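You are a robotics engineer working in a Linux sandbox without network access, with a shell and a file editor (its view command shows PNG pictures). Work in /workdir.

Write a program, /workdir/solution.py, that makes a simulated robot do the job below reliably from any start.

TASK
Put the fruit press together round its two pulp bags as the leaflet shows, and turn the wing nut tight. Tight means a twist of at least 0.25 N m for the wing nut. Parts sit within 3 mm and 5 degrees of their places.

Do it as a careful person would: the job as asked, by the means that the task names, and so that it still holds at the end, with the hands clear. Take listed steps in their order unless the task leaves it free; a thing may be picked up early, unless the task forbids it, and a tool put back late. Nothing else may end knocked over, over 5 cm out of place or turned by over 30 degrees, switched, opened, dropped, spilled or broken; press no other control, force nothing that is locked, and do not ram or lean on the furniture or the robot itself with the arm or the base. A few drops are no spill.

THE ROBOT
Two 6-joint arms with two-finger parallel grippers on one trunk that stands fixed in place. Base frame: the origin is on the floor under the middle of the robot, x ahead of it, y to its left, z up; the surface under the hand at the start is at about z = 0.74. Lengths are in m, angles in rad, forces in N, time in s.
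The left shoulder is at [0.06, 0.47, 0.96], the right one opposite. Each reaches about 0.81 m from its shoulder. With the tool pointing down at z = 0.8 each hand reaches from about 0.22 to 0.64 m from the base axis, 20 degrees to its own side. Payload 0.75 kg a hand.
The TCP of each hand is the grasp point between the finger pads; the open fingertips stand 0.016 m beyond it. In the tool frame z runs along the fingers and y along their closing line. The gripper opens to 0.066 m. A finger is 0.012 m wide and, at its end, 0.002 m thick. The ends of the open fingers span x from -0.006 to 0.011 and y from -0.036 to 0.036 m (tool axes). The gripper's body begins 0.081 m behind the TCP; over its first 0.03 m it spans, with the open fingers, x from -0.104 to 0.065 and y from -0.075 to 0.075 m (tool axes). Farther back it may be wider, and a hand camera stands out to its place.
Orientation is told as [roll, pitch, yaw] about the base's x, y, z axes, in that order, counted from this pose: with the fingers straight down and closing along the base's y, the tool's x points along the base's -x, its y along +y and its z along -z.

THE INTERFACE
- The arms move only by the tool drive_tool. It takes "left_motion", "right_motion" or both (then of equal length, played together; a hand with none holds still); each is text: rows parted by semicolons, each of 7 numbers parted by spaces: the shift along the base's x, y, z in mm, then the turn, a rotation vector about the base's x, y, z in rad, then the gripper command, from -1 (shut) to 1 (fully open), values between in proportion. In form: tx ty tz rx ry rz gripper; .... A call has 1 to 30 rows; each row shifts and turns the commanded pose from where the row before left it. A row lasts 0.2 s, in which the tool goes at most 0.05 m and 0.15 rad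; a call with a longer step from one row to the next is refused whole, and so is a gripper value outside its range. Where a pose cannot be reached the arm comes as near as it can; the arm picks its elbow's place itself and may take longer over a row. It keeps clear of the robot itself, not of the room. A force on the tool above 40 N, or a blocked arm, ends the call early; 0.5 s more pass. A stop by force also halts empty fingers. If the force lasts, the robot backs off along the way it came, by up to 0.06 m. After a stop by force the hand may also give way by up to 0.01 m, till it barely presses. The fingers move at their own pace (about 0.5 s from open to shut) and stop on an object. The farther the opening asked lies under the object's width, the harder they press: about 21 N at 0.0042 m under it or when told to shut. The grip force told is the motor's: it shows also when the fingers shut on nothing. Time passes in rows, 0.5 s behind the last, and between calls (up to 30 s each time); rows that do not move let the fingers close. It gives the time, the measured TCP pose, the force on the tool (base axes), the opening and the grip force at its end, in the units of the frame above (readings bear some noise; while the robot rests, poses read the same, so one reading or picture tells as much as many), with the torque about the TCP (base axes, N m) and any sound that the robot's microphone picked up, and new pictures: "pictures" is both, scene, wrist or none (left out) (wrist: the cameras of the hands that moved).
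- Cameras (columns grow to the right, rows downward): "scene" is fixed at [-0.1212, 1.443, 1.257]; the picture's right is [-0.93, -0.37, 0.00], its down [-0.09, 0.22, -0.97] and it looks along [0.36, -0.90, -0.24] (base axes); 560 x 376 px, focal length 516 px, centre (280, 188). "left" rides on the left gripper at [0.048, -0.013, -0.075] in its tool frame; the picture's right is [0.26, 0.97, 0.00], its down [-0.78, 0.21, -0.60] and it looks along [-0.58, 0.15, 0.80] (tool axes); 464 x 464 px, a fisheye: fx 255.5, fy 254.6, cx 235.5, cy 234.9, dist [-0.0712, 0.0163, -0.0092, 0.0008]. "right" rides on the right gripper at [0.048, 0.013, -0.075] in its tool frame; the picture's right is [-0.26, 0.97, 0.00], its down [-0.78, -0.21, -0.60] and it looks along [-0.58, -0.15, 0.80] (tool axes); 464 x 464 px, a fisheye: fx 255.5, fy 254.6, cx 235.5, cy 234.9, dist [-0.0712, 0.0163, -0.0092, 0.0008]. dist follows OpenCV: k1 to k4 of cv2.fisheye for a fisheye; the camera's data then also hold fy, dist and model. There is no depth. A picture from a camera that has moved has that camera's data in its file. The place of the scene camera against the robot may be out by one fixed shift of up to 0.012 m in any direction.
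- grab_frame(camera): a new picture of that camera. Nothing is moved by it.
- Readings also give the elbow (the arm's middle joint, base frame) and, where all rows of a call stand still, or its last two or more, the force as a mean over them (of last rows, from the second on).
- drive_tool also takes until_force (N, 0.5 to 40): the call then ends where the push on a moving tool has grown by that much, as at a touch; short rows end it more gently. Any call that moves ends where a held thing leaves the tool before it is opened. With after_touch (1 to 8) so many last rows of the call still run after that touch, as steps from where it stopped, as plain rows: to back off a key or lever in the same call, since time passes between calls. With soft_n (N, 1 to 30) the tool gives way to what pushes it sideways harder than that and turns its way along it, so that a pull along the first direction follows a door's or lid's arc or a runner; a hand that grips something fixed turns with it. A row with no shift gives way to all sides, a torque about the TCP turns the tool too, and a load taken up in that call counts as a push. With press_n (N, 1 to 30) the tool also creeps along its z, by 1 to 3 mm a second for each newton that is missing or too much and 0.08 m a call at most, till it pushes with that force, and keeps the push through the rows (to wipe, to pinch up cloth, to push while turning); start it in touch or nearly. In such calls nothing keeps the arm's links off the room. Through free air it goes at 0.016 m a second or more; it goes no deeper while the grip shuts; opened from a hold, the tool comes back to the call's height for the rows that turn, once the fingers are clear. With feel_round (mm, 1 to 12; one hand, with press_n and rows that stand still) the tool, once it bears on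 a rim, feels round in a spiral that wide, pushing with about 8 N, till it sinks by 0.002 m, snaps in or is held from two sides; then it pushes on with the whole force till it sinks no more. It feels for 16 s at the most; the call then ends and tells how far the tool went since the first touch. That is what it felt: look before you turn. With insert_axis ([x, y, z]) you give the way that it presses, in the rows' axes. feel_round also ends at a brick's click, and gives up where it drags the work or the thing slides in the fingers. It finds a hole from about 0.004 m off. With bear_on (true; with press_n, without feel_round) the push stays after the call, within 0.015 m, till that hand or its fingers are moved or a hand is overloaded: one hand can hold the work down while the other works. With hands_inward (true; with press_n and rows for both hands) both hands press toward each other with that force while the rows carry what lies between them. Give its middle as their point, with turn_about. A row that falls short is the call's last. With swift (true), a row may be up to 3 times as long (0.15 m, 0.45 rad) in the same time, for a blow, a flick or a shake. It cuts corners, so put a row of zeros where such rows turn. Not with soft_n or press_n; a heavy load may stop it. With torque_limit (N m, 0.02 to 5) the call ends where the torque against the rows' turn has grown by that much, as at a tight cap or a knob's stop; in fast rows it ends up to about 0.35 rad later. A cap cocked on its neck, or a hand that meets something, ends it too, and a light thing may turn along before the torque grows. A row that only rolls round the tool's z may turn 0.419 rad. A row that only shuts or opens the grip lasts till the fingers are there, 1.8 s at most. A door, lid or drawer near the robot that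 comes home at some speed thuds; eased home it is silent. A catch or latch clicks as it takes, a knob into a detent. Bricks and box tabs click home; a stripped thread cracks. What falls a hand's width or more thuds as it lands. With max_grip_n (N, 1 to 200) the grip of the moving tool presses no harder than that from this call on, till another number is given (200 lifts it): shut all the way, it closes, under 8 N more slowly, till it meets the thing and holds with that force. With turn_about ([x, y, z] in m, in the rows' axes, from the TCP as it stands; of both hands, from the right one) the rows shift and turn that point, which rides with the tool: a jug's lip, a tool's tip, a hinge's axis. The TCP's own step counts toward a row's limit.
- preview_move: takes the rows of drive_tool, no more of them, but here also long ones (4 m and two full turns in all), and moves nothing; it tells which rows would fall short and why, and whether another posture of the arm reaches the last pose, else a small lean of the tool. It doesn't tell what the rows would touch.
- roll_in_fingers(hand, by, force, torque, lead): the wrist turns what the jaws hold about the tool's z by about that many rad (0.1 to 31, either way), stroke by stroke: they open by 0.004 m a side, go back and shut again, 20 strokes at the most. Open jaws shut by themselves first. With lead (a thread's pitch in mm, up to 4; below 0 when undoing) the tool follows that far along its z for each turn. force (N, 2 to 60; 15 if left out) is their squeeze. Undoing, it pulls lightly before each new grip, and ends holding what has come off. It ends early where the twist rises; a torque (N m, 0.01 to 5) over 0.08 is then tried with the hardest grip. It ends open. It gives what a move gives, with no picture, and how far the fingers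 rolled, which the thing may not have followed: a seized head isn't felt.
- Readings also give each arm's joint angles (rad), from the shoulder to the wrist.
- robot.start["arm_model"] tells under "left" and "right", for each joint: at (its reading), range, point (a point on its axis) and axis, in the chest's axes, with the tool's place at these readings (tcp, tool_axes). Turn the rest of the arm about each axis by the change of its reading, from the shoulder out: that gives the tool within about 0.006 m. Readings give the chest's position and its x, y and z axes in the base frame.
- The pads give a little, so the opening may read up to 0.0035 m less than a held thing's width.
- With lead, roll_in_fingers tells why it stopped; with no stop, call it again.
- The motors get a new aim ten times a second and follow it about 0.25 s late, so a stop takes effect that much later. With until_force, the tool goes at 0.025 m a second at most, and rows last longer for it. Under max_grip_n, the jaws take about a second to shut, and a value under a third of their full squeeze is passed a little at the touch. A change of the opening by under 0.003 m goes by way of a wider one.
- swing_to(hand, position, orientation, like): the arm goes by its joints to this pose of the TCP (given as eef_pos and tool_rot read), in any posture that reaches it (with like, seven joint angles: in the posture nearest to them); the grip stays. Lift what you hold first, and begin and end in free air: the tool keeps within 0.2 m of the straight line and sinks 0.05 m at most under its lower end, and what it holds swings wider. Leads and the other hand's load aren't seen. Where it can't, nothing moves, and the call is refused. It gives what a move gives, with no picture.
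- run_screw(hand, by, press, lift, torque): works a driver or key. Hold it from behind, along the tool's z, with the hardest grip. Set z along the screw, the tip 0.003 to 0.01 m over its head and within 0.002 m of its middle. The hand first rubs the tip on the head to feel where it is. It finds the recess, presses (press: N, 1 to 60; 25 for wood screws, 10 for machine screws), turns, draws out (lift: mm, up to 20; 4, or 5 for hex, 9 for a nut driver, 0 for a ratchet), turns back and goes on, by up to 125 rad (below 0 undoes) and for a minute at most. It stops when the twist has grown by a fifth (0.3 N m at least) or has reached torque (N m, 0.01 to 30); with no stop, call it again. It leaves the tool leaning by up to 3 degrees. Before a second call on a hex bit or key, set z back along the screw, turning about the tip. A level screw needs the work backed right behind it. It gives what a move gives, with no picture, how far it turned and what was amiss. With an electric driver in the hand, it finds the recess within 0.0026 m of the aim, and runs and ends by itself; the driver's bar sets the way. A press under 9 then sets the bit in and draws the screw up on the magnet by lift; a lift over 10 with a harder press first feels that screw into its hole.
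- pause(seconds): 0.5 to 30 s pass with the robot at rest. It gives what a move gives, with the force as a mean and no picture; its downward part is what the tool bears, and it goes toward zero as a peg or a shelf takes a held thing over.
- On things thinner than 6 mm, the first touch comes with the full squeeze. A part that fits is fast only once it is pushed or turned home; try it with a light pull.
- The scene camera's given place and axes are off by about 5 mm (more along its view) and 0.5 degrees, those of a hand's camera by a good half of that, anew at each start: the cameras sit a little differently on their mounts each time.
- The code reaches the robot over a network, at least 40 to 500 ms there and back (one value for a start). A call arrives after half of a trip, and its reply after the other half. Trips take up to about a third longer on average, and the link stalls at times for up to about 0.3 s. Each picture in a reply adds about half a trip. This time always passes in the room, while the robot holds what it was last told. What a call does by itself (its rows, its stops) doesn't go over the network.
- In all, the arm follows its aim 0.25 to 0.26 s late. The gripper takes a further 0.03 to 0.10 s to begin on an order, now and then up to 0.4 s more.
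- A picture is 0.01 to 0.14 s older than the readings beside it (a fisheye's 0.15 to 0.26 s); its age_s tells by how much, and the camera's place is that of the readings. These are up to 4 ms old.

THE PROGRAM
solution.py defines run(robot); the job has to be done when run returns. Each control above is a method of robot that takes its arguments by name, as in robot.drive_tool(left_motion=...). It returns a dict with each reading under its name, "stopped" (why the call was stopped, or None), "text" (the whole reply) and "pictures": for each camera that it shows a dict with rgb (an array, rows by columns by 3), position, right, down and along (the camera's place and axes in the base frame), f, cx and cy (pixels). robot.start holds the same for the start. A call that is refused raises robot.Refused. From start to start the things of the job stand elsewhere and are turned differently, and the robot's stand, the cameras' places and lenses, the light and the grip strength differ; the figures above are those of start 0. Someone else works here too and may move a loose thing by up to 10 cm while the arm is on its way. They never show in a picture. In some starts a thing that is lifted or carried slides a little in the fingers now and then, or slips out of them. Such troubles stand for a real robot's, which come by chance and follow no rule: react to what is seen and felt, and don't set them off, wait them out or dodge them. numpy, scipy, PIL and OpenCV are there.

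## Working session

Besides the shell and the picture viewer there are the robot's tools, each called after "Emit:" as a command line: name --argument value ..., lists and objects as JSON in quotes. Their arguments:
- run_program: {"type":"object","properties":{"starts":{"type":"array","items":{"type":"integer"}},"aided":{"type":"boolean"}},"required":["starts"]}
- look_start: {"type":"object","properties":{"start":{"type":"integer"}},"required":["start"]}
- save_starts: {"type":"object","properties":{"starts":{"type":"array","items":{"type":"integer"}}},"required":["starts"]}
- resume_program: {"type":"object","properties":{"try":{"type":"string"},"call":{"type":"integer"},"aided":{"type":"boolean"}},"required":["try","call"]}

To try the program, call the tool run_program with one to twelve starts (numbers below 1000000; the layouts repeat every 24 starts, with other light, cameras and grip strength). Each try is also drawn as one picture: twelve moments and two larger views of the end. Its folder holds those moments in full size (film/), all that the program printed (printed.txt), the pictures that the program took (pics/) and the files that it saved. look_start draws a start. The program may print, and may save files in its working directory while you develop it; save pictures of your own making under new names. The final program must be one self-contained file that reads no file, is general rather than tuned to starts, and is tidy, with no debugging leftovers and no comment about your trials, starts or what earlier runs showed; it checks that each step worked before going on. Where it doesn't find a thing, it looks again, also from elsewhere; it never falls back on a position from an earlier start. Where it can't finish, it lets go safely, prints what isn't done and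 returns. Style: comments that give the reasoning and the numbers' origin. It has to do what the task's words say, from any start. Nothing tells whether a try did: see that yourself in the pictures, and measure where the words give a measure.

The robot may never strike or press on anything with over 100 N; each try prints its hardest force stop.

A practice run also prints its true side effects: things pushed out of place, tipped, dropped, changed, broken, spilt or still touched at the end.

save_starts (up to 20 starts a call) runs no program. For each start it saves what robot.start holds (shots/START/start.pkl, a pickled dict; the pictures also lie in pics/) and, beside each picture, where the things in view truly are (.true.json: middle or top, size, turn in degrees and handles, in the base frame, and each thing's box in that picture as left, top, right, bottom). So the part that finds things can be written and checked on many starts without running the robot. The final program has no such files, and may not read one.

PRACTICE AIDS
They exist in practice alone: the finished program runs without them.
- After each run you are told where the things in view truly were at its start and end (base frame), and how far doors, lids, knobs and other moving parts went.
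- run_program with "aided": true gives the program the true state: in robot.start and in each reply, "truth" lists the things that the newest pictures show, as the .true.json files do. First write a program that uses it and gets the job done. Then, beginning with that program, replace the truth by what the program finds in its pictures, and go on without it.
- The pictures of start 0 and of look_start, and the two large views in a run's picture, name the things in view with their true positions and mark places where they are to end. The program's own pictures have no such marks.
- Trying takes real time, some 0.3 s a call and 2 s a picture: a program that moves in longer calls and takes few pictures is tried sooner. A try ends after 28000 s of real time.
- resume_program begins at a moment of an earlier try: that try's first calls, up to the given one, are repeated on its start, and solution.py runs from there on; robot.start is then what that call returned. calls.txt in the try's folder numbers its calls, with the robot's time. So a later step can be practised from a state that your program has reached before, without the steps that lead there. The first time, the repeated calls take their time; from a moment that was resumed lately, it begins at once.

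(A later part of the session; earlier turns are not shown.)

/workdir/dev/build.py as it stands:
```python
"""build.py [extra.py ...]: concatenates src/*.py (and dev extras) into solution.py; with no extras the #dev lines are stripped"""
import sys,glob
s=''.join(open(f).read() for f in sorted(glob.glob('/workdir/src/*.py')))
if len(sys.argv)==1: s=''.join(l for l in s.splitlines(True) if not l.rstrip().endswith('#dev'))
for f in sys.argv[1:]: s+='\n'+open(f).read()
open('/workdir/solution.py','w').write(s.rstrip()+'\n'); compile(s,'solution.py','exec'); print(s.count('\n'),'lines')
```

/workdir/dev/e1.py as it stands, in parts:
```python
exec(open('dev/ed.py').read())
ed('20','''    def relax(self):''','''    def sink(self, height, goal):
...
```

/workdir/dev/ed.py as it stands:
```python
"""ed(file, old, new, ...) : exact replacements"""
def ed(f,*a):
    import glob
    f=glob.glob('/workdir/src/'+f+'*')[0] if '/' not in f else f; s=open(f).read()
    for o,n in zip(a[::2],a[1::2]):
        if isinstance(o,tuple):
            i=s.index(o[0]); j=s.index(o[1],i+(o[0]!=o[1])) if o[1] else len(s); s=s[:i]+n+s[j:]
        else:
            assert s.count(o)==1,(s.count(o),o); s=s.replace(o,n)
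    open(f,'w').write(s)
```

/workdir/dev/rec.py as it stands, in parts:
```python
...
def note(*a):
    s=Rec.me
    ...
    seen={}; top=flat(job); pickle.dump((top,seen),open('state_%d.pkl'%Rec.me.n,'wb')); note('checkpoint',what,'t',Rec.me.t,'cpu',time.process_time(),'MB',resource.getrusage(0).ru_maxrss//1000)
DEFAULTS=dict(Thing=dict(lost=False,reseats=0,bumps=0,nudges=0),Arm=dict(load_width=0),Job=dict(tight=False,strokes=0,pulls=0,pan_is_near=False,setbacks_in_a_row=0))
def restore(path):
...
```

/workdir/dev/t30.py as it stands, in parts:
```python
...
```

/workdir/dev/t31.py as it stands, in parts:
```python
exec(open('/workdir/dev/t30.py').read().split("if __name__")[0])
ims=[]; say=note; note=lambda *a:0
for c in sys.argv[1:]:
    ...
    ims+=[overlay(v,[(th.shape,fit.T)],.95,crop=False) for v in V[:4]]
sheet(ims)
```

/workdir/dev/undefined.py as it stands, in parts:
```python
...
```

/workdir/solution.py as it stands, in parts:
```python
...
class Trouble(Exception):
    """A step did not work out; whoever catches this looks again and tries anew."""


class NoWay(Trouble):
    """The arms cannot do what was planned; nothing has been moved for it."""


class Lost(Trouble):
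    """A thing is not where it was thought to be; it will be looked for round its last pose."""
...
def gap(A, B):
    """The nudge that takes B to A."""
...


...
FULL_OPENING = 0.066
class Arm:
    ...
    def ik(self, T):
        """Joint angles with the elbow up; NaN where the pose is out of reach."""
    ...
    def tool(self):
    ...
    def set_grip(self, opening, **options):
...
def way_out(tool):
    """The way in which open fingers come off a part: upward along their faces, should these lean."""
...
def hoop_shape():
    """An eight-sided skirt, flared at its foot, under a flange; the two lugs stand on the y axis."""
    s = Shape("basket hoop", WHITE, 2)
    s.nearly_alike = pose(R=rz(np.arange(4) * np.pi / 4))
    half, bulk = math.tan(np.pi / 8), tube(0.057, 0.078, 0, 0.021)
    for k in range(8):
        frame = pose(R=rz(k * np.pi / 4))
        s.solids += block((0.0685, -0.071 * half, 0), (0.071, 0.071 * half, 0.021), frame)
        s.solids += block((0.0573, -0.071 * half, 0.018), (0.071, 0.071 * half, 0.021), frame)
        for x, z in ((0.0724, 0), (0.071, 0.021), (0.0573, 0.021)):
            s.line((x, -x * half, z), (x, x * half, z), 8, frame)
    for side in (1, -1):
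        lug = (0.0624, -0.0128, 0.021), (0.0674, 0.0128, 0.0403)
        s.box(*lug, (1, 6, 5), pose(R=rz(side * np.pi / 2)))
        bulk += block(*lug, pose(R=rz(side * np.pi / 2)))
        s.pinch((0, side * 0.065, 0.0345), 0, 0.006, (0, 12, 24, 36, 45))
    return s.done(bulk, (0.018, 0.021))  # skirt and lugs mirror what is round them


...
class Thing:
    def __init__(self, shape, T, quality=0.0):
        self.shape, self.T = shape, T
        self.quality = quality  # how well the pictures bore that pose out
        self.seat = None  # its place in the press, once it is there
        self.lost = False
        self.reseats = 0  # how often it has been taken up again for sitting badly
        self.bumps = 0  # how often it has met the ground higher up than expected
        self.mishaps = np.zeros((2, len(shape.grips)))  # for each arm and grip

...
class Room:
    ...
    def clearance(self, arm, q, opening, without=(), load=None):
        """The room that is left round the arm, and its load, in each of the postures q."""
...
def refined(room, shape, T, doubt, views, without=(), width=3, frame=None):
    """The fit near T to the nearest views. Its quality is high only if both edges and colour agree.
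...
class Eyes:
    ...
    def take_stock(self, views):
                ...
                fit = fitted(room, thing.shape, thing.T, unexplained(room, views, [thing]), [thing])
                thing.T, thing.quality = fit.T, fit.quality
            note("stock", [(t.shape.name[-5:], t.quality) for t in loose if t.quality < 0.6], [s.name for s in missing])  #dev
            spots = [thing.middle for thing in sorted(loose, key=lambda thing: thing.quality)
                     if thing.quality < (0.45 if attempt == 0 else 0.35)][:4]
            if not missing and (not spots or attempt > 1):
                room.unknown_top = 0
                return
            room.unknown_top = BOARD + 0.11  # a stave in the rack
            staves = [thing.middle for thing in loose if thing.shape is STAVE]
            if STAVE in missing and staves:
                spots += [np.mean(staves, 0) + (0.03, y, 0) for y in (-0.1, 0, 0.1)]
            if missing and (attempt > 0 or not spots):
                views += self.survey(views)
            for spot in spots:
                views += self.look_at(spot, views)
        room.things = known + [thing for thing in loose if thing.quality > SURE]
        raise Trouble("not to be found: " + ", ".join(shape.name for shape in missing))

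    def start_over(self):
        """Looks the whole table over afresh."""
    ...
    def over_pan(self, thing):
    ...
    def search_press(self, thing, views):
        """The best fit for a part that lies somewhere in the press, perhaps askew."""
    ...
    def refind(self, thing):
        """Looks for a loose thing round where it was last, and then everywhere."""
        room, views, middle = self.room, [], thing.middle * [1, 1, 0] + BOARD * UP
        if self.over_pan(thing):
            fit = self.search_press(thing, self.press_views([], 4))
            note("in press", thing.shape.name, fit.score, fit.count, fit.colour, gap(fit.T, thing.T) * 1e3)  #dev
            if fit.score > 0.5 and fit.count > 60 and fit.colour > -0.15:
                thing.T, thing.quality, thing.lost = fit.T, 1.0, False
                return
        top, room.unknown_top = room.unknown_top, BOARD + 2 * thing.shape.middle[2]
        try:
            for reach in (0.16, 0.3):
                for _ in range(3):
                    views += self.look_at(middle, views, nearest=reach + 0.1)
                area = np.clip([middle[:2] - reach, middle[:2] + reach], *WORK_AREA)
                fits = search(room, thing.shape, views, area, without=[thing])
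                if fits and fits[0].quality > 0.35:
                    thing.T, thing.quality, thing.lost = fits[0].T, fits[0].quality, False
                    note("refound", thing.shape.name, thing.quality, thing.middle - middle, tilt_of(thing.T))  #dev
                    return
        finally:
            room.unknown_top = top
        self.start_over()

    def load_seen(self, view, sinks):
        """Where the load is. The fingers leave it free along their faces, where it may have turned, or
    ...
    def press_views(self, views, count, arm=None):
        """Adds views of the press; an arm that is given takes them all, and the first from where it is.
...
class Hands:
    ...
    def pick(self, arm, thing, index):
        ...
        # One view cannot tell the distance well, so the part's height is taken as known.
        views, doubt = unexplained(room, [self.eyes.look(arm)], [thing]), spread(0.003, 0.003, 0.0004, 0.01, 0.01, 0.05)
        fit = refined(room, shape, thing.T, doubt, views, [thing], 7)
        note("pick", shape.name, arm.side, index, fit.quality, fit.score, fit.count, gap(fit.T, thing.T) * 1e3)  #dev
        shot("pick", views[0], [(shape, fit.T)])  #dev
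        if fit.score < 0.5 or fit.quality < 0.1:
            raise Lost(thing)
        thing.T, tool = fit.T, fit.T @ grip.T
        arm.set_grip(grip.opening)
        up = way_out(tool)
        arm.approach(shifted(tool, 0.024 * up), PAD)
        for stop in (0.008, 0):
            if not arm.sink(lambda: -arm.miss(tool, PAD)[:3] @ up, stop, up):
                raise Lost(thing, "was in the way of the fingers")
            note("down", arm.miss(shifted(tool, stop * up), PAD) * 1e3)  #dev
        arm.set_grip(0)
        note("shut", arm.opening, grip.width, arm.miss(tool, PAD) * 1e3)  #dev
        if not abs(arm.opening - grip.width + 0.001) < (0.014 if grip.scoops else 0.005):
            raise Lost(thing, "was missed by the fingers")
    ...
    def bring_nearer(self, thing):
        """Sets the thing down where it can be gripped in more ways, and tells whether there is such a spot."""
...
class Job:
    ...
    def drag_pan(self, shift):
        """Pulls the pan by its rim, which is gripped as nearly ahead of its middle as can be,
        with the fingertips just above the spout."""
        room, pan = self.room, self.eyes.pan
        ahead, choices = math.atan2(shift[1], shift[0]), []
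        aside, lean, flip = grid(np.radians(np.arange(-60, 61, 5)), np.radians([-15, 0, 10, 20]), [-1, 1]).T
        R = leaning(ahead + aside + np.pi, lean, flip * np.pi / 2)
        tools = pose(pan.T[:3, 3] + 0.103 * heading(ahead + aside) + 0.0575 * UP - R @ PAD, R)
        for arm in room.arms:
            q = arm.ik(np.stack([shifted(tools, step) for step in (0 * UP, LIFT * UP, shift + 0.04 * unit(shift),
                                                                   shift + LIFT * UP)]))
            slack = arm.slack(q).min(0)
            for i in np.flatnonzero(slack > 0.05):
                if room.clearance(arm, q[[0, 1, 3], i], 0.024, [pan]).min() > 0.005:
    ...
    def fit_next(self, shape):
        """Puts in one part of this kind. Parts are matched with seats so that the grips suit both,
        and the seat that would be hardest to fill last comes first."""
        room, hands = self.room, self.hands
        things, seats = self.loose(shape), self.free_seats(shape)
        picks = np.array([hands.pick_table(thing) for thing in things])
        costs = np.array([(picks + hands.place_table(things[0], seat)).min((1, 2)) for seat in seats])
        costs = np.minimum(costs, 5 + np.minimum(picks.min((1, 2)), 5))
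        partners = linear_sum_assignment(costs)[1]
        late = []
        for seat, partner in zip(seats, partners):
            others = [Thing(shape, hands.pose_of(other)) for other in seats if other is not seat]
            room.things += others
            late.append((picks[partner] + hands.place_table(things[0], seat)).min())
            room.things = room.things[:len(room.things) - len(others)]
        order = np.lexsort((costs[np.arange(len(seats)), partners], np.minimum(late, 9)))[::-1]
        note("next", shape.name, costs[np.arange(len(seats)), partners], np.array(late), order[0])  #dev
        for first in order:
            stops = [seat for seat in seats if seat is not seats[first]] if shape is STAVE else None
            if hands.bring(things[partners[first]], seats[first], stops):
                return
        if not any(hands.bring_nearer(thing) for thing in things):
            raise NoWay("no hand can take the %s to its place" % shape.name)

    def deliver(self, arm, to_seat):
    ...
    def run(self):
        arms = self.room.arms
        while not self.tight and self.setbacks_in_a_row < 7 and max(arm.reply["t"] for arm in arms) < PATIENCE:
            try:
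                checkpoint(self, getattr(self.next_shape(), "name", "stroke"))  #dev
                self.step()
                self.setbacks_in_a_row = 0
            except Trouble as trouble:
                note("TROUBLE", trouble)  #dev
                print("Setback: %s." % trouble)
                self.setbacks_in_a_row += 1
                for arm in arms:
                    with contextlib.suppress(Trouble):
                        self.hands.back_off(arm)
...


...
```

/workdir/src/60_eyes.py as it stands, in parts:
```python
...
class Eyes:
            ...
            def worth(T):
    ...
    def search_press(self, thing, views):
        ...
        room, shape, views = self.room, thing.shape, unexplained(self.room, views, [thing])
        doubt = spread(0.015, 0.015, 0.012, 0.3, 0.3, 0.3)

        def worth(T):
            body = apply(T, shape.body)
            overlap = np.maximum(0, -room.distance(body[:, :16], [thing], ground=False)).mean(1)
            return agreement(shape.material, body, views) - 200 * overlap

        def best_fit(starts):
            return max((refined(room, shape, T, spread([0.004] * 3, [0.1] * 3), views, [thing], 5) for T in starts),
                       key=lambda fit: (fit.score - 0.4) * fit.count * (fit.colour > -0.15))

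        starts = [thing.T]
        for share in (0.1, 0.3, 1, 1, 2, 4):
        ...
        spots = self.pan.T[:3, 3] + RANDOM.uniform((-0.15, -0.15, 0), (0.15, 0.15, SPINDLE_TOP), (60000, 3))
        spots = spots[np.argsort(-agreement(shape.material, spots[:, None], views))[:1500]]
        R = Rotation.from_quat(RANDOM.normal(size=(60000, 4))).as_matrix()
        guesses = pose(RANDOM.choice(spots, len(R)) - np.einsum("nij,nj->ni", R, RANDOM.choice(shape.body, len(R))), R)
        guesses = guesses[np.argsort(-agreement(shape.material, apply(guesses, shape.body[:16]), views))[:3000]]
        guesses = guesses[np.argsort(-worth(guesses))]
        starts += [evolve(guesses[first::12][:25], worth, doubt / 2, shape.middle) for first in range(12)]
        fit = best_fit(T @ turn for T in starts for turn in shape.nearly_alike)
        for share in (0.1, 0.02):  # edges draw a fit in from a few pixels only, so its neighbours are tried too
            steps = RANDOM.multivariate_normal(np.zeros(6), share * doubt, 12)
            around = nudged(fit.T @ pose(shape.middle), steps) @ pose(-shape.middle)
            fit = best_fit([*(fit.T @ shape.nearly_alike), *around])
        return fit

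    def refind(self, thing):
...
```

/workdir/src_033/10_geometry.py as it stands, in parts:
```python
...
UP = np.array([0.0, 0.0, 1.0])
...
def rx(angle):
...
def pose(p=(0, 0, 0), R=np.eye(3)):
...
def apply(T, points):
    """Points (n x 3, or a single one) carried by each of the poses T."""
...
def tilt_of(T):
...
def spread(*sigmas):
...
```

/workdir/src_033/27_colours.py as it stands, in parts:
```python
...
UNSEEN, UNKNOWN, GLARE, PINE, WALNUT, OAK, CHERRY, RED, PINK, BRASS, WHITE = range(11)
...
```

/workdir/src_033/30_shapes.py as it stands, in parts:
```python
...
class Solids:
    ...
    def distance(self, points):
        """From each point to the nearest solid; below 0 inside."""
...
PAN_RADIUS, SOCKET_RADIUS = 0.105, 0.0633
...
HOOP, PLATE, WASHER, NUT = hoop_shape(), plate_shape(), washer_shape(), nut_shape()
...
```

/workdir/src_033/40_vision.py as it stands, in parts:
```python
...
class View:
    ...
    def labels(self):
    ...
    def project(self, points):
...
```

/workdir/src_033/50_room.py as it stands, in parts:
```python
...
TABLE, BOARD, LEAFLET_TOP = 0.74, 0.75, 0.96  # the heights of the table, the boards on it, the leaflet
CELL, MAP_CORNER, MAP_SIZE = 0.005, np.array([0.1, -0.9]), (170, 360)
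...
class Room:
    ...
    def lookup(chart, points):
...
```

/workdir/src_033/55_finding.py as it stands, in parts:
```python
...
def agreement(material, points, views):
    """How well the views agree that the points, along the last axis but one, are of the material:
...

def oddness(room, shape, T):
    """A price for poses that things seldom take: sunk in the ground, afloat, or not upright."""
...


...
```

View /workdir/v/a.png

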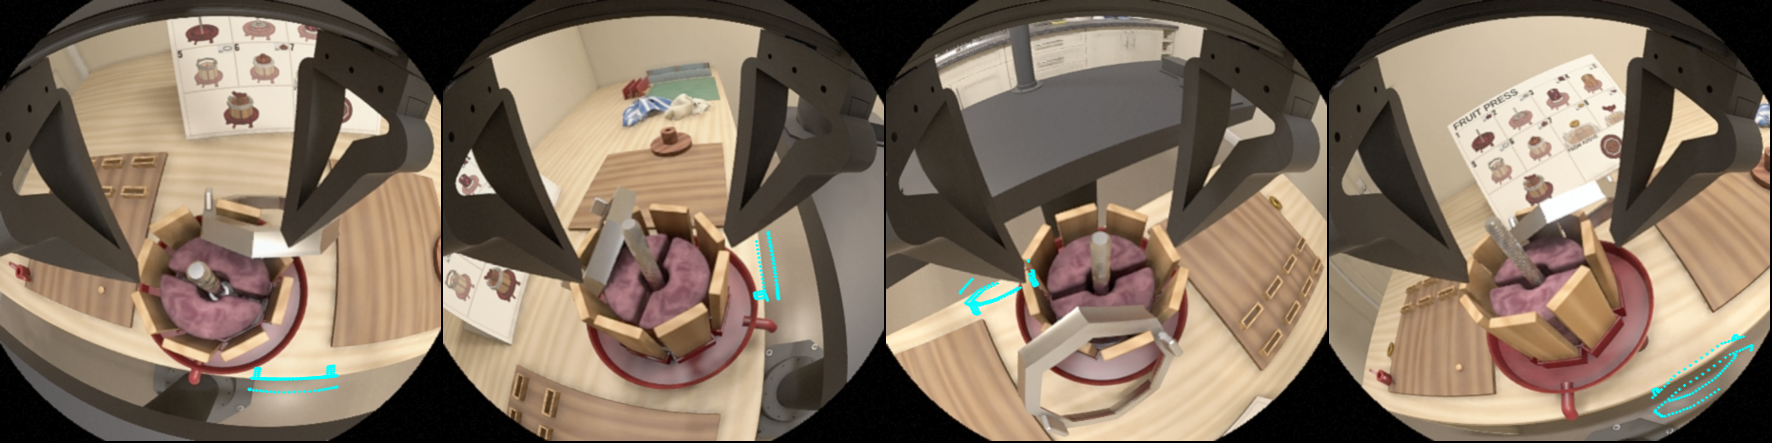

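```bash
cd /workdir; python - <<'E'
exec(open('dev/ed.py').read())
ed('60','''            body = apply(T, shape.body)
            overlap = np.maximum(0, -room.distance(body[:, :16], [thing], ground=False)).mean(1)
            return agreement(shape.material, body, views) - 200 * overlap
''','''            body = apply(T, shape.body)
            gaps = room.distance(body[:, :16], [thing], ground=False)
            overlap = np.maximum(0, -np.minimum(gaps, body[:, :16, 2] - TABLE)).mean(1)
            return agreement(shape.material, body, views) - 200 * overlap - 50 * np.maximum(0, gaps.min(1) - 0.012)
''','''key=lambda fit: (fit.score - 0.4) * fit.count * (fit.colour > -0.15))''','''key=lambda fit: (fit.score - 0.4 - (fit.colour < -0.15)) * fit.count)''',
'''        spots = spots[np.argsort(-agreement(shape.material, spots[:, None], views))[:1500]]
''','''        spots = spots[room.lookup(room.table, spots) & (room.distance(spots, [thing], ground=False) > 0)]
        spots = spots[np.argsort(-agreement(shape.material, spots[:, None], views))[:1500]]
''','''        guesses = guesses[np.argsort(-agreement(shape.material, apply(guesses, shape.body[:16]), views))[:3000]]
''','''        body = apply(guesses, shape.body[:16])
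        guesses = guesses[np.argsort((body[..., 2].min(1) < TABLE) - agreement(shape.material, body, views))[:6000]]
''','''        fit = best_fit(T @ turn''','''        note([(worth(T[None])[0], apply(T, shape.middle), tilt_of(T)) for T in starts])  #dev
        fit = best_fit(T @ turn''')
E
sed -i 's/note=lambda \*a:0/note=lambda *a:len(a)==1 and os.environ.get("V") and say(*a)/' dev/t31.py; V=1 python dev/t31.py 033_start1038:675
```

```text
((-1.3 [0.400 -0.143 0.956] 0.00954) (-0.102 [0.418 -0.136 0.954] 0.283) (0.251 [0.419 -0.150 0.950] 0.849) (0.445 [0.363 -0.166 0.952] 0.802) (0.436 [0.409 -0.130 0.953] 0.976) (0.578 [0.453 -0.132 0.961] 1.3) (0.581 [0.395 -0.115 0.926] 1.2) (0.792 [0.210 -0.174 0.885] 1.7) (0.815 [0.218 -0.217 0.866] 2.4) (0.759 [0.206 -0.173 0.864] 1.7) (0.79 [0.228 -0.173 0.894] 1.6) (0.781 [0.212 -0.173 0.894] 1.5) (0.736 [0.209 -0.181 0.883] 1.5) (0.769 [0.216 -0.161 0.894] 1.5) (0.779 [0.202 -0.182 0.848] 1.4) (0.754 [0.234 -0.204 0.818] 2.3) (0.753 [0.210 -0.185 0.879] 1.5) (0.744 [0.259 -0.164 0.835] 2.1) (0.759 [0.203 -0.171 0.863] 1.6))
033_start1038 basket hoop 0.332 78 0.741 [0.213 -0.175 0.901] 1.4 6.5
((-1.3 [0.400 -0.143 0.956] 0.00954) (0.125 [0.403 -0.159 0.954] 0.563) (0.236 [0.404 -0.163 0.946] 0.688) (0.464 [0.409 -0.122 0.948] 1.1) (0.351 [0.417 -0.152 0.961] 1.1) (0.447 [0.364 -0.166 0.956] 1.2) (0.514 [0.458 -0.176 0.937] 0.898) (0.742 [0.260 -0.165 0.817] 2.0) (0.783 [0.213 -0.181 0.869] 1.5) (0.728 [0.261 -0.168 0.824] 1.2) (0.761 [0.224 -0.167 0.896] 1.3) (0.77 [0.224 -0.183 0.873] 1.7) (0.741 [0.241 -0.156 0.867] 1.4) (0.743 [0.225 -0.168 0.886] 1.4) (0.771 [0.226 -0.173 0.890] 1.5) (0.785 [0.214 -0.180 0.876] 1.6) (0.781 [0.210 -0.169 0.882] 1.1) (0.815 [0.220 -0.172 0.890] 1.5) (0.739 [0.242 -0.158 0.884] 1.3))
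033_start1038 basket hoop 0.476 120 0.00862 [0.234 -0.174 0.900] 1.5 7.6
((-1.3 [0.400 -0.143 0.956] 0.00954) (-0.157 [0.413 -0.146 0.955] 0.466) (0.209 [0.403 -0.163 0.948] 0.586) (0.341 [0.394 -0.144 0.963] 1.3) (0.549 [0.403 -0.130 0.933] 1.1) (0.488 [0.404 -0.133 0.957] 1.3) (0.545 [0.474 -0.148 0.935] 1.3) (0.779 [0.211 -0.173 0.890] 1.5) (0.772 [0.225 -0.183 0.868] 1.6) (0.72 [0.233 -0.158 0.863] 1.4) (0.779 [0.224 -0.182 0.871] 1.5) (0.725 [0.218 -0.169 0.859] 1.5) (0.744 [0.237 -0.160 0.863] 1.4) (0.777 [0.226 -0.170 0.900] 1.4) (0.794 [0.218 -0.198 0.872] 1.2) (0.731 [0.219 -0.192 0.891] 1.7) (0.774 [0.205 -0.162 0.878] 1.7) (0.806 [0.202 -0.203 0.841] 1.6) (0.679 [0.248 -0.183 0.864] 1.7))
033_start1038 basket hoop 0 0 0 [0.210 -0.184 0.902] 1.8 6.5
  picks [inf 0.2] 0.045
```

View /workdir/v/a.png

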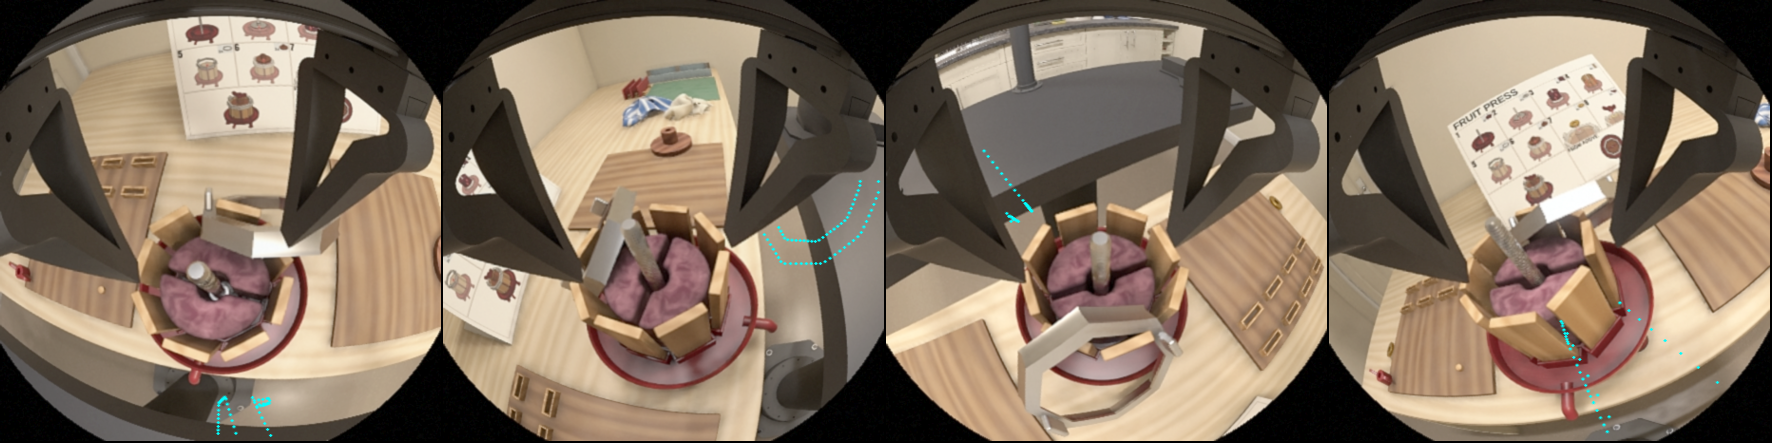

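```bash
cd /workdir; python - <<'E'
exec(open('dev/ed.py').read())
ed('60','''        doubt = spread(0.015, 0.015, 0.012, 0.3, 0.3, 0.3)

        def worth(T):
            body = apply(T, shape.body)
            gaps = room.distance(body[:, :16], [thing], ground=False)
            overlap = np.maximum(0, -np.minimum(gaps, body[:, :16, 2] - TABLE)).mean(1)
            return agreement(shape.material, body, views) - 200 * overlap - 50 * np.maximum(0, gaps.min(1) - 0.012)
''','''        doubt = spread(0.015, 0.015, 0.012, 0.3, 0.3, 0.3)
        for view in views:  # the floor and the leaflet look like steel
            view.labels[~bare_ground_in(room, view) & (view.labels == WHITE)] = UNSEEN

        def worth(T):
            body = apply(T, shape.body)
            gaps = room.distance(body[:, :16], [thing], ground=False)
            overlap = np.maximum(0, -np.minimum(gaps, body[:, :16, 2] - TABLE)).mean(1)
            away = norm((apply(T, shape.middle) - self.pan.middle)[:, :2], axis=1) - PAN_RADIUS - 0.03
            return (agreement(shape.material, body, views) - 200 * overlap
                    - 50 * np.maximum(0, np.maximum(gaps.min(1) - 0.012, away)))
''','''(fit.score - 0.4 - (fit.colour < -0.15)) * fit.count)''','''(fit.score - 0.4 - (fit.colour < -0.15)) * (fit.count + 20))''')
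ed('55','''def oddness(room, shape, T):''','''def bare_ground_in(room, view):
    """The pixels behind which lies the table or a board, rather than the floor or the leaflet."""
    bare, mask = np.uint8(room.table & (room.height <= BOARD)), np.zeros_like(view.open)
    outlines = [MAP_CORNER + CELL * outline[:, 0, ::-1]
                for outline in cv2.findContours(bare, cv2.RETR_LIST, cv2.CHAIN_APPROX_NONE)[0]]
    return cv2.fillPoly(mask, [np.int32(view.project(np.insert(xy, 2, TABLE, 1))) for xy in outlines], 1) > 0


def oddness(room, shape, T):''')
E
V=1 python dev/t31.py 033_start1038:675
```

```text
((-1.7 [0.400 -0.143 0.956] 0.00954) (-0.21 [0.395 -0.168 0.947] 0.448) (-0.0482 [0.404 -0.160 0.947] 0.609) (0.0525 [0.352 -0.169 0.951] 0.646) (0.237 [0.409 -0.129 0.951] 0.838) (0.348 [0.411 -0.120 0.954] 1.3) (0.47 [0.403 -0.095 0.921] 1.0) (0.7 [0.426 -0.155 0.841] 1.3) (0.725 [0.406 -0.146 0.841] 1.5) (0.633 [0.458 -0.166 0.847] 0.835) (0.713 [0.399 -0.157 0.851] 1.3) (0.557 [0.445 -0.173 0.833] 2.0) (0.69 [0.393 -0.160 0.849] 1.5) (0.628 [0.465 -0.173 0.841] 0.82) (0.664 [0.383 -0.151 0.843] 1.9) (0.677 [0.377 -0.137 0.842] 1.5) (0.621 [0.444 -0.163 0.835] 1.2) (0.621 [0.471 -0.180 0.833] 0.885) (0.637 [0.388 -0.182 0.841] 1.7))
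033_start1038 basket hoop 0.754 511 0.138 [0.467 -0.172 0.855] 0.869 10.9
((-1.7 [0.400 -0.143 0.956] 0.00954) (-0.234 [0.401 -0.159 0.953] 0.526) (-0.0711 [0.401 -0.152 0.956] 0.811) (0.247 [0.409 -0.122 0.943] 1.0) (0.256 [0.415 -0.123 0.945] 0.69) (0.148 [0.435 -0.132 0.952] 1.3) (0.444 [0.413 -0.099 0.870] 1.1) (0.663 [0.435 -0.141 0.851] 2.1) (0.644 [0.449 -0.163 0.845] 1.1) (0.646 [0.449 -0.164 0.845] 1.1) (0.666 [0.439 -0.144 0.858] 1.1) (0.663 [0.424 -0.152 0.838] 1.8) (0.704 [0.388 -0.177 0.845] 1.8) (0.638 [0.465 -0.176 0.841] 0.839) (0.665 [0.436 -0.148 0.864] 2.0) (0.632 [0.446 -0.163 0.826] 1.2) (0.633 [0.436 -0.147 0.866] 1.9) (0.74 [0.407 -0.157 0.838] 1.8) (0.659 [0.450 -0.156 0.830] 2.0))
033_start1038 basket hoop 0.757 512 0.138 [0.467 -0.172 0.855] 0.869 10.6
((-1.7 [0.400 -0.143 0.956] 0.00954) (-0.398 [0.421 -0.136 0.953] 0.248) (-0.0533 [0.405 -0.162 0.946] 0.532) (0.181 [0.408 -0.118 0.935] 0.762) (0.357 [0.401 -0.127 0.932] 1.1) (0.402 [0.408 -0.122 0.941] 1.2) (0.383 [0.394 -0.123 0.929] 1.1) (0.674 [0.376 -0.144 0.846] 1.3) (0.593 [0.448 -0.171 0.825] 1.2) (0.669 [0.400 -0.144 0.858] 1.7) (0.595 [0.426 -0.153 0.848] 1.9) (0.6 [0.438 -0.159 0.850] 1.0) (0.672 [0.385 -0.154 0.847] 1.4) (0.613 [0.434 -0.157 0.855] 1.5) (0.617 [0.387 -0.139 0.848] 2.0) (0.659 [0.387 -0.153 0.850] 1.5) (0.66 [0.443 -0.148 0.852] 1.1) (0.557 [0.393 -0.139 0.842] 1.9) (0.641 [0.467 -0.170 0.838] 2.3))
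033_start1038 basket hoop 0.594 315 0.24 [0.452 -0.172 0.841] 2.3 10.6
  picks [inf inf] 0.102
```

View /workdir/v/a.png

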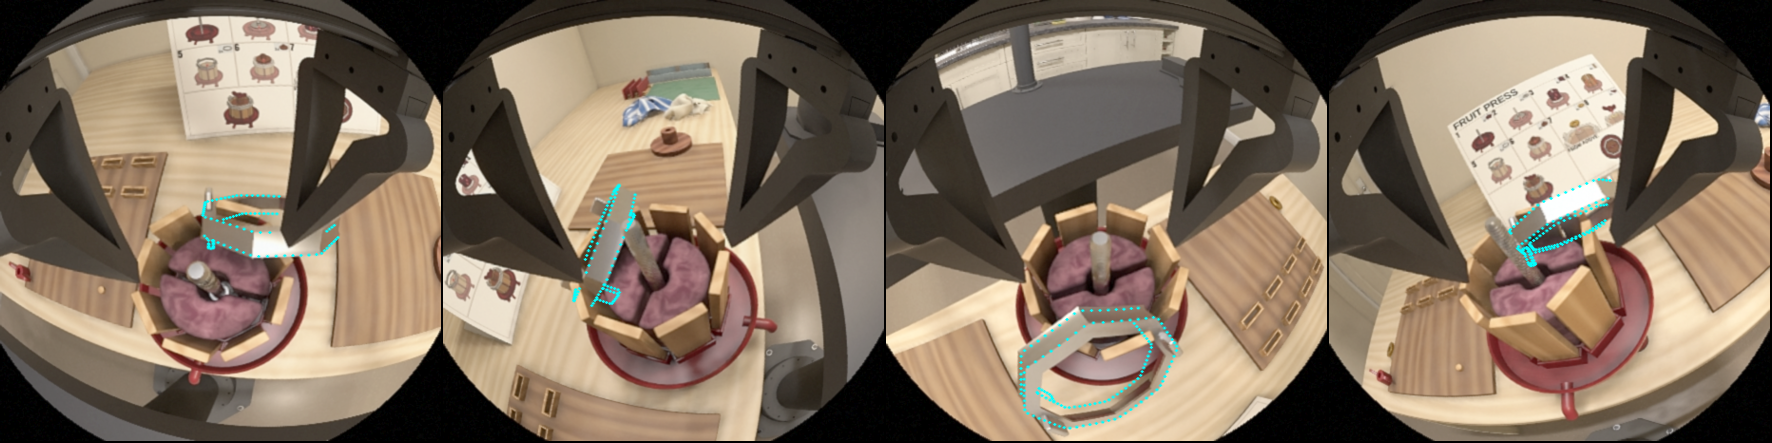

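```bash
cd /workdir; python - <<'E'
exec(open('dev/ed.py').read())
ed('60','''        note([(worth(T[None])[0], apply(T, shape.middle), tilt_of(T)) for T in starts])  #dev
        fit = best_fit(T @ turn for T in starts for turn in shape.nearly_alike)
''','''        turns = shape.nearly_alike
        if shape is HOOP:  # its skirt looks much the same upside down
            turns = np.vstack([turns, turns @ pose(0.021 * UP, rx(np.pi))])
        fit = best_fit(T @ turn for T in starts for turn in turns)
''','''[*(fit.T @ shape.nearly_alike), *around]''','''[*(fit.T @ turns), *around]''')
E
(python dev/t31.py 033_start1038:675 033_start1037:288 028_start301:920 > /tmp/a.txt; cp v/a.png v/b.png) & sleep 1; sed 's#^sheet(ims)#sheet(ims,"/workdir/v/c.png")#' dev/t31.py > dev/t31b.py; python dev/t31b.py 027_start267:549 027_start268:402 027_start268:527 027_start276:416 028_start283:417; wait; cat /tmp/a.txt
```

```text
027_start267 stave 0.383 207 0.38 [0.505 0.135 0.765] 0.75 4.6
027_start267 stave 0.371 143 -0.233 [0.495 0.173 0.719] 0.729 4.4
  picks [inf inf] 0.045
027_start268 stave 0.846 213 0.0114 [0.434 -0.175 0.838] 0.00399 5.0
027_start268 stave 0.852 215 0.0146 [0.434 -0.175 0.838] 0.00509 5.3
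  picks [inf 0.1] 0.0471
027_start268 stave 0.727 200 0.279 [0.361 -0.139 0.850] 0.423 4.5
027_start268 stave 0.567 167 0.48 [0.347 -0.151 0.846] 0.323 4.4
  picks [6.7 0.6] 0.045
027_start276 stave 0.197 46 -0.278 [0.405 -0.034 0.802] 1.2 4.2
027_start276 stave 0.293 94 -0.296 [0.397 -0.052 0.819] 2.2 4.9
  picks [inf 0.2] 0.045
028_start283 stave 0.824 116 0.143 [0.348 -0.036 0.744] 1.6 4.1
028_start283 stave 0.842 115 0.114 [0.349 -0.036 0.744] 1.6 4.2
  picks [inf inf] 0.045
033_start1038 basket hoop 0.754 511 0.138 [0.467 -0.172 0.855] 0.869 18.8
033_start1038 basket hoop 0.757 512 0.138 [0.467 -0.172 0.855] 0.869 18.5
033_start1038 basket hoop 0.754 512 0.138 [0.467 -0.172 0.855] 0.869 17.4
  picks [inf 0.2] 0.0878
033_start1037 pulp bag 0.674 322 0.779 [0.337 -0.044 0.827] 0.00789 4.6
033_start1037 pulp bag 0.589 327 0.796 [0.335 -0.046 0.827] 0.0596 4.6
  picks [9.9 10.2] 0.0472
028_start301 stave 0.748 181 0.688 [0.458 -0.178 0.841] 0.00843 4.9
028_start301 stave 0.749 181 0.688 [0.458 -0.178 0.841] 0.00844 4.9
  picks [inf 0.1] 0.0467
```

View /workdir/v/c.png

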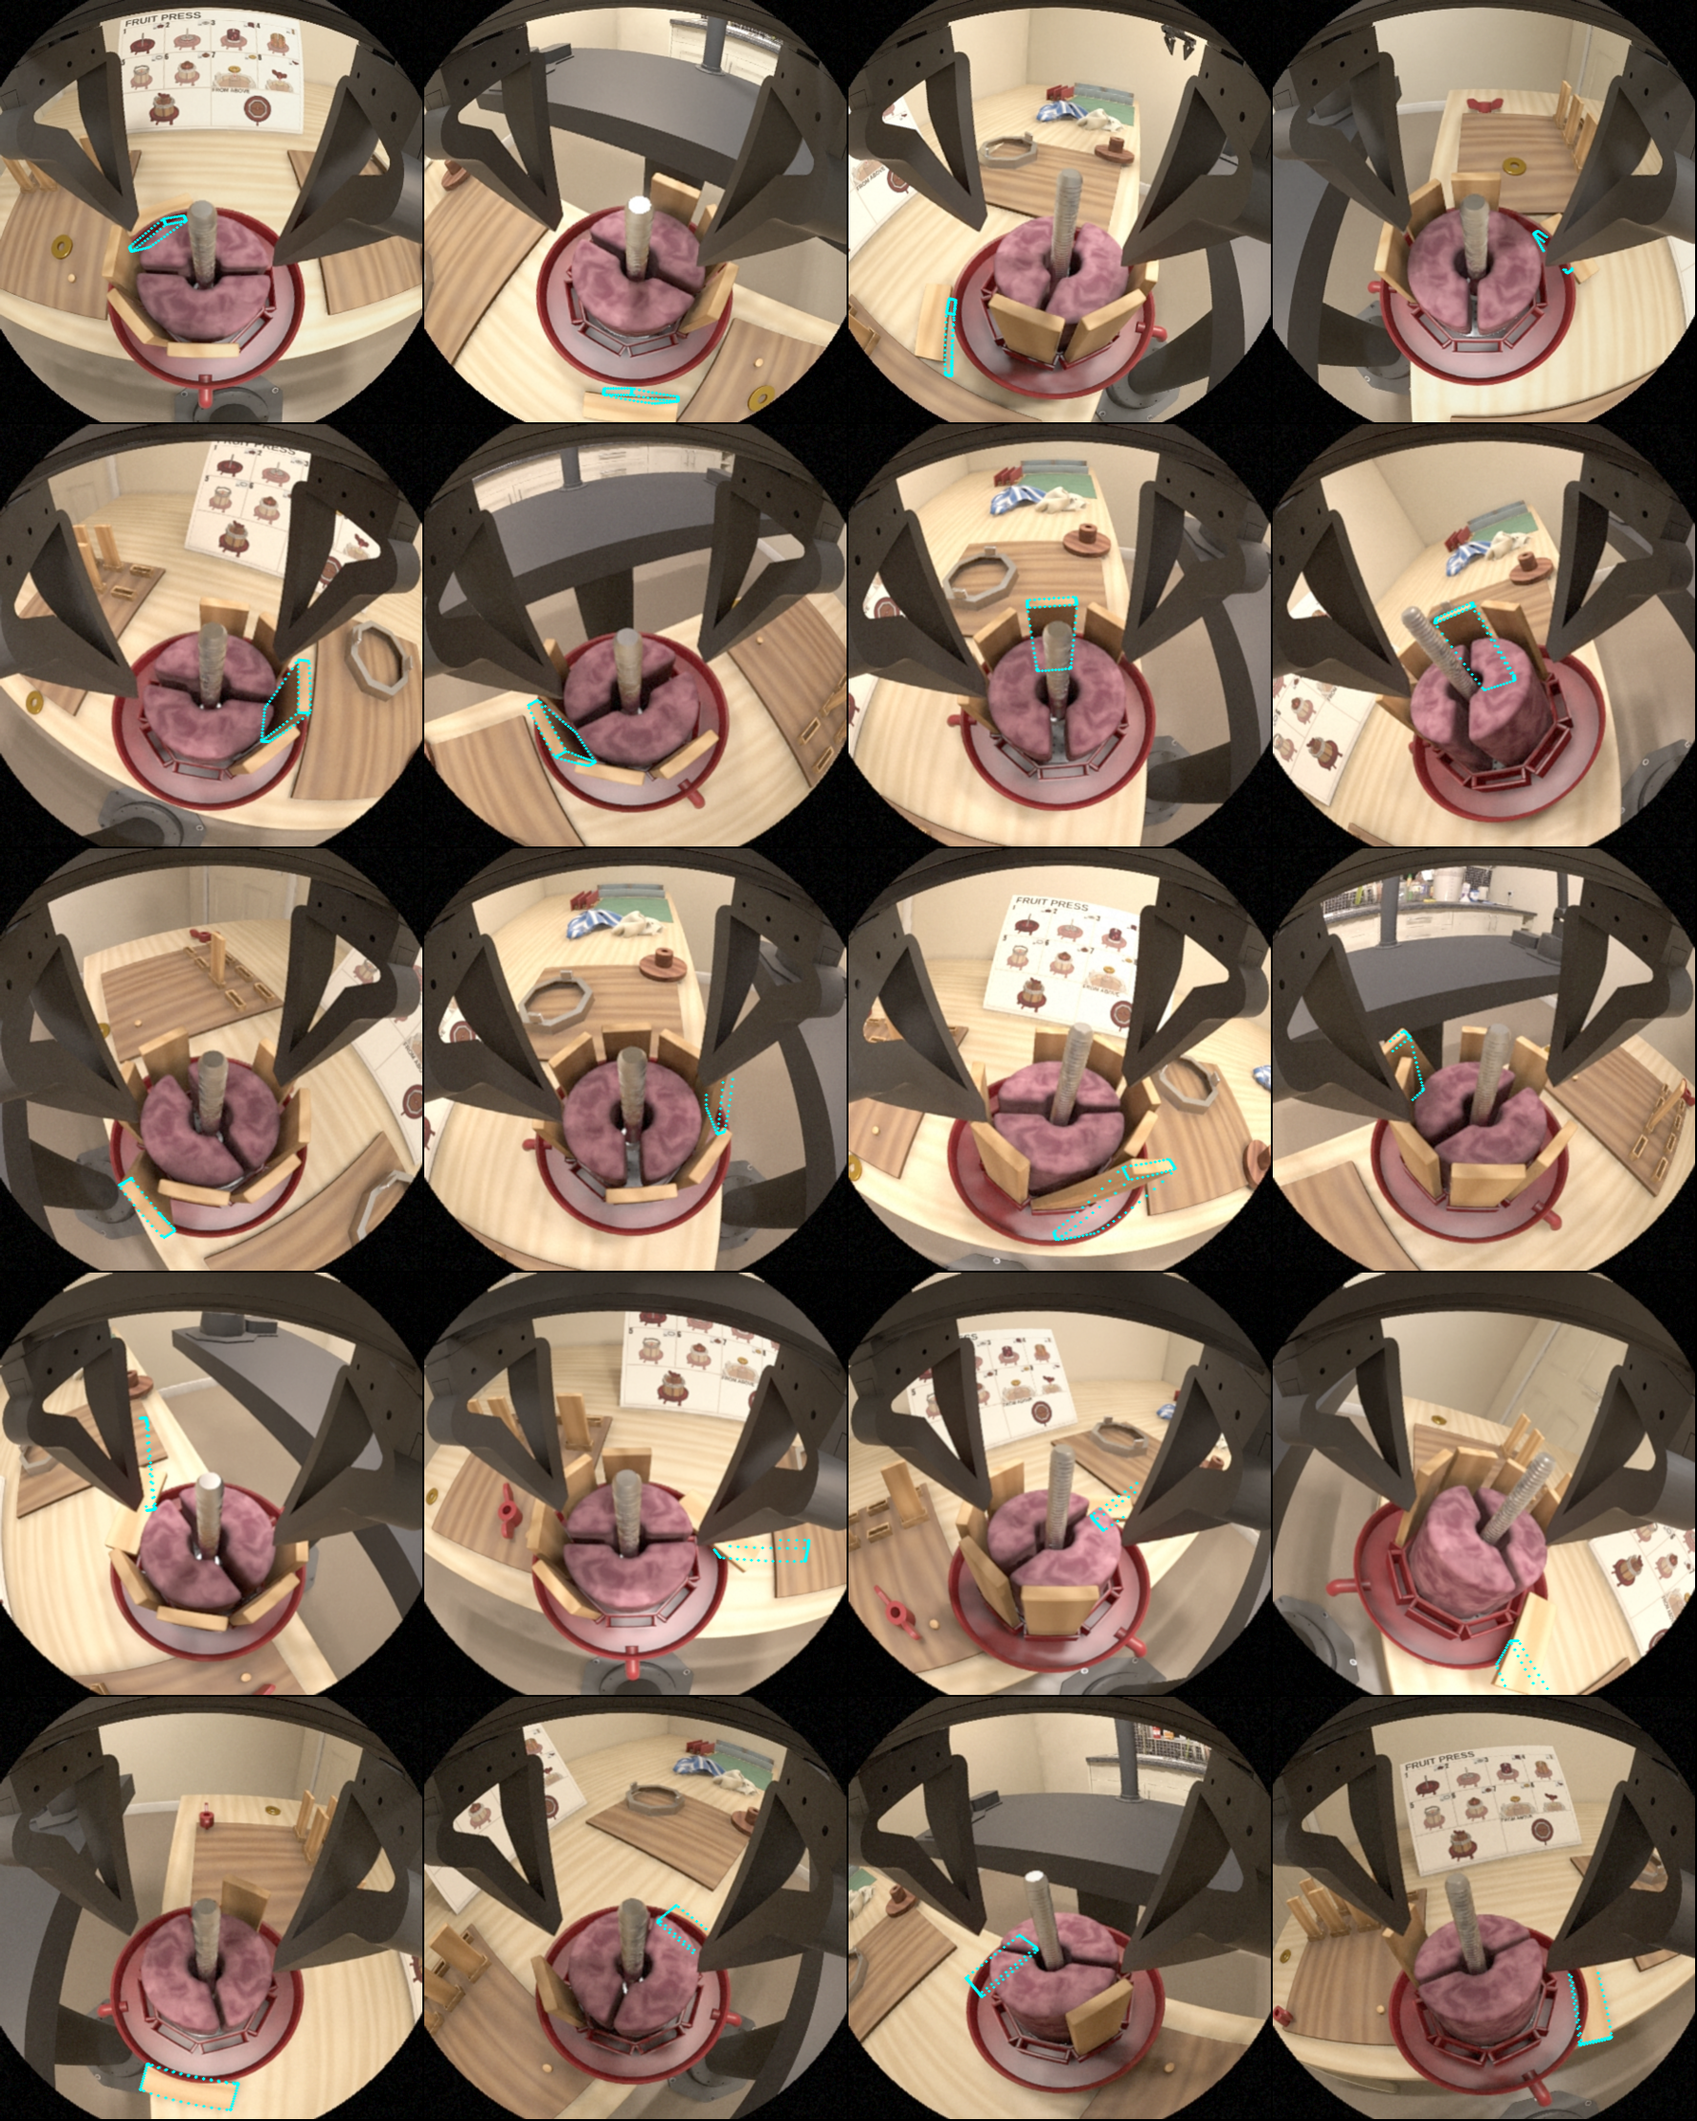

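```bash
cd /workdir; python - <<'E'
exec(open('dev/ed.py').read())
ed('60','''        def best_fit(starts):
            return max((refined(room, shape, T, spread([0.004] * 3, [0.1] * 3), views, [thing], 5) for T in starts),
                       key=lambda fit: (fit.score - 0.4 - (fit.colour < -0.15)) * (fit.count + 20))
''','''        def best_fit(starts, *rivals):
            fits = [refined(room, shape, T, spread([0.004] * 3, [0.1] * 3), views, [thing], 5) for T in starts]
            return max(*fits, *rivals, key=lambda fit: (fit.score - 0.4 - (fit.colour < -0.15)) * (fit.count + 20))
''','''        for share in (0.1, 0.02):  # edges draw a fit in from a few pixels only, so its neighbours are tried too''',
'''        for share in (0.2, 0.1, 0.03):  # edges draw a fit in from a few pixels only, so its neighbours are tried too''',
'''*around])
        return fit
''','''*around], fit)
        return fit

    def find_in_press(self, thing, looks):
        """Looks for a lost thing in and on the press, and tells whether it is there."""
        fit = self.search_press(thing, self.press_views([], looks))
        note("in press", thing.shape.name, fit.score, fit.count, fit.colour, gap(fit.T, thing.T) * 1e3)  #dev
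        if fit.score > 0.5 and fit.count > 60 and fit.colour > -0.15:
            thing.T, thing.quality, thing.lost = fit.T, 1.0, False
        return not thing.lost
''','''        if self.over_pan(thing):
            fit = self.search_press(thing, self.press_views([], 4))
            note("in press", thing.shape.name, fit.score, fit.count, fit.colour, gap(fit.T, thing.T) * 1e3)  #dev
            if fit.score > 0.5 and fit.count > 60 and fit.colour > -0.15:
                thing.T, thing.quality, thing.lost = fit.T, 1.0, False
                return
''','''        if self.over_pan(thing) and self.find_in_press(thing, 4):
            return
''','''            room.unknown_top = top
        self.start_over()
''','''            room.unknown_top = top
        if not self.find_in_press(thing, 7):
            self.start_over()
''','''        raise Trouble("not to be found: " + ", ".join(shape.name for shape in missing))''',
'''        raise NotFound("not to be found: " + ", ".join(shape.name for shape in missing))''',
'''            room.unknown_top = BOARD + 0.11  # a stave in the rack
''','''            room.unknown_top = BOARD + 0.11  # a stave in the rack
            if attempt == 3:
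                break
''')
ed('00','''    """A step did not work out; whoever catches this looks again and tries anew."""
''','''    """A step did not work out; whoever catches this looks again and tries anew."""
    weight = 1  # how much it counts toward giving up


class NotFound(Trouble):
    """Parts are missing after the whole table has been looked over four times."""
    weight = 3
''')
ed('80','''                self.setbacks_in_a_row += 1
''','''                self.setbacks_in_a_row += trouble.weight
''','''np.radians([-15, 0, 10, 20])''','''np.radians([0, 10, 20])''',
'''        with the fingertips just above the spout."""''','''        with the fingertips just above the spout. The hand stands upright or leans away from the spindle."""''',
'''        if not any(hands.bring_nearer(thing) for thing in things):
            raise NoWay("no hand can take the %s to its place" % shape.name)
''','''        if any(hands.bring_nearer(thing) for thing in things):
            return
        fallen = min(things, key=lambda thing: abs(thing.T[2, 2]))
        if fallen.second_looks < 3:
            fallen.second_looks += 1
            raise Lost(fallen, "cannot be gripped as it seems to lie")
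        raise NoWay("no hand can take the %s to its place" % shape.name)
''')
ed('50','''        self.mishaps = np.zeros''','''        self.second_looks = 0  # how often it has been looked for anew because no grip seemed to suit
        self.mishaps = np.zeros''')
ed('30','''(0, side * 0.065, 0.0345), 0, 0.006, (0, 12, 24, 36, 45))''','''(0, side * 0.065, 0.0333), 0, 0.006, (0, 12, 24, 36, 45))  # the fingertips end 4 mm over the flange''')
ed('70','''        arm.set_grip(grip.opening)
        up = way_out(tool)
''','''        # Where an earlier try went wrong, the fingers are given more leeway if there is room for that.
        wider = min(grip.opening + 0.008, FULL_OPENING)
        roomy = thing.mishaps.sum() > 1 and room.clearance(arm, np.nan_to_num(arm.ik(tool[None])), wider, [thing]) > 0.003
        arm.set_grip(wider if roomy else grip.opening)
        up = way_out(tool)
''')
E
sed -i 's/bumps=0,nudges=0/bumps=0,second_looks=0/' dev/rec.py
python dev/build.py; python dev/undefined.py; awk 'length>120' solution.py; grep -n "class Replay" -A22 dev/lib.py
```

```text
2315 lines
undefined set()
unused ['__add__']
        roomy = thing.mishaps.sum() > 1 and room.clearance(arm, np.nan_to_num(arm.ik(tool[None])), wider, [thing]) > 0.003
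94:class Replay:
95-    """plays a run's logged replies back, from call n on"""
96-    def __init__(s,d,n):
97-        s.L=readlog(d); s.first=int(open(f'/workdir/runs/{d}/notes.txt').read().split()[0]) if s.L[0][2].get('t',0)>1 else 0
98-        s.start=s.L[0][2]; s.n=n; s.t=0; s.o=sys.stdout; s.Refused=KeyError; Rec.me=s
99-    def __getattr__(s,name):
100-        def call(**kw):
101-            s.n+=1
102-            if s.n-s.first>=len(s.L): raise EOFError
103-            nm,k,r=s.L[s.n-s.first]
104-            if nm!=name: raise EOFError((s.n,nm,name))
105-            return r
106-        return call
107-def replay(d,n):
108-    Replay(d,n); return restore(f'/workdir/runs/{d}/state_{n}.pkl')
109-def resumed(d):
110-    w=open(f'/workdir/runs/{d}/notes.txt').read().split(); Replay(d,int(w[0])); return restore(w[2])
111-def shots(d,sel=lambda n,tag,name:True):
112-    """(call, tag, view, camera, items) for the fits that a run noted"""
113-    L=readlog(d); w=open(f'/workdir/runs/{d}/notes.txt').read().split(); first=int(w[0]) if w[1]=='resumed' else 0
114-    f=open(f'/workdir/runs/{d}/shots.pkl','rb'); S=dict(SH,pan=PAN); out=[]
115-    class A: pass
116-    while True:
```

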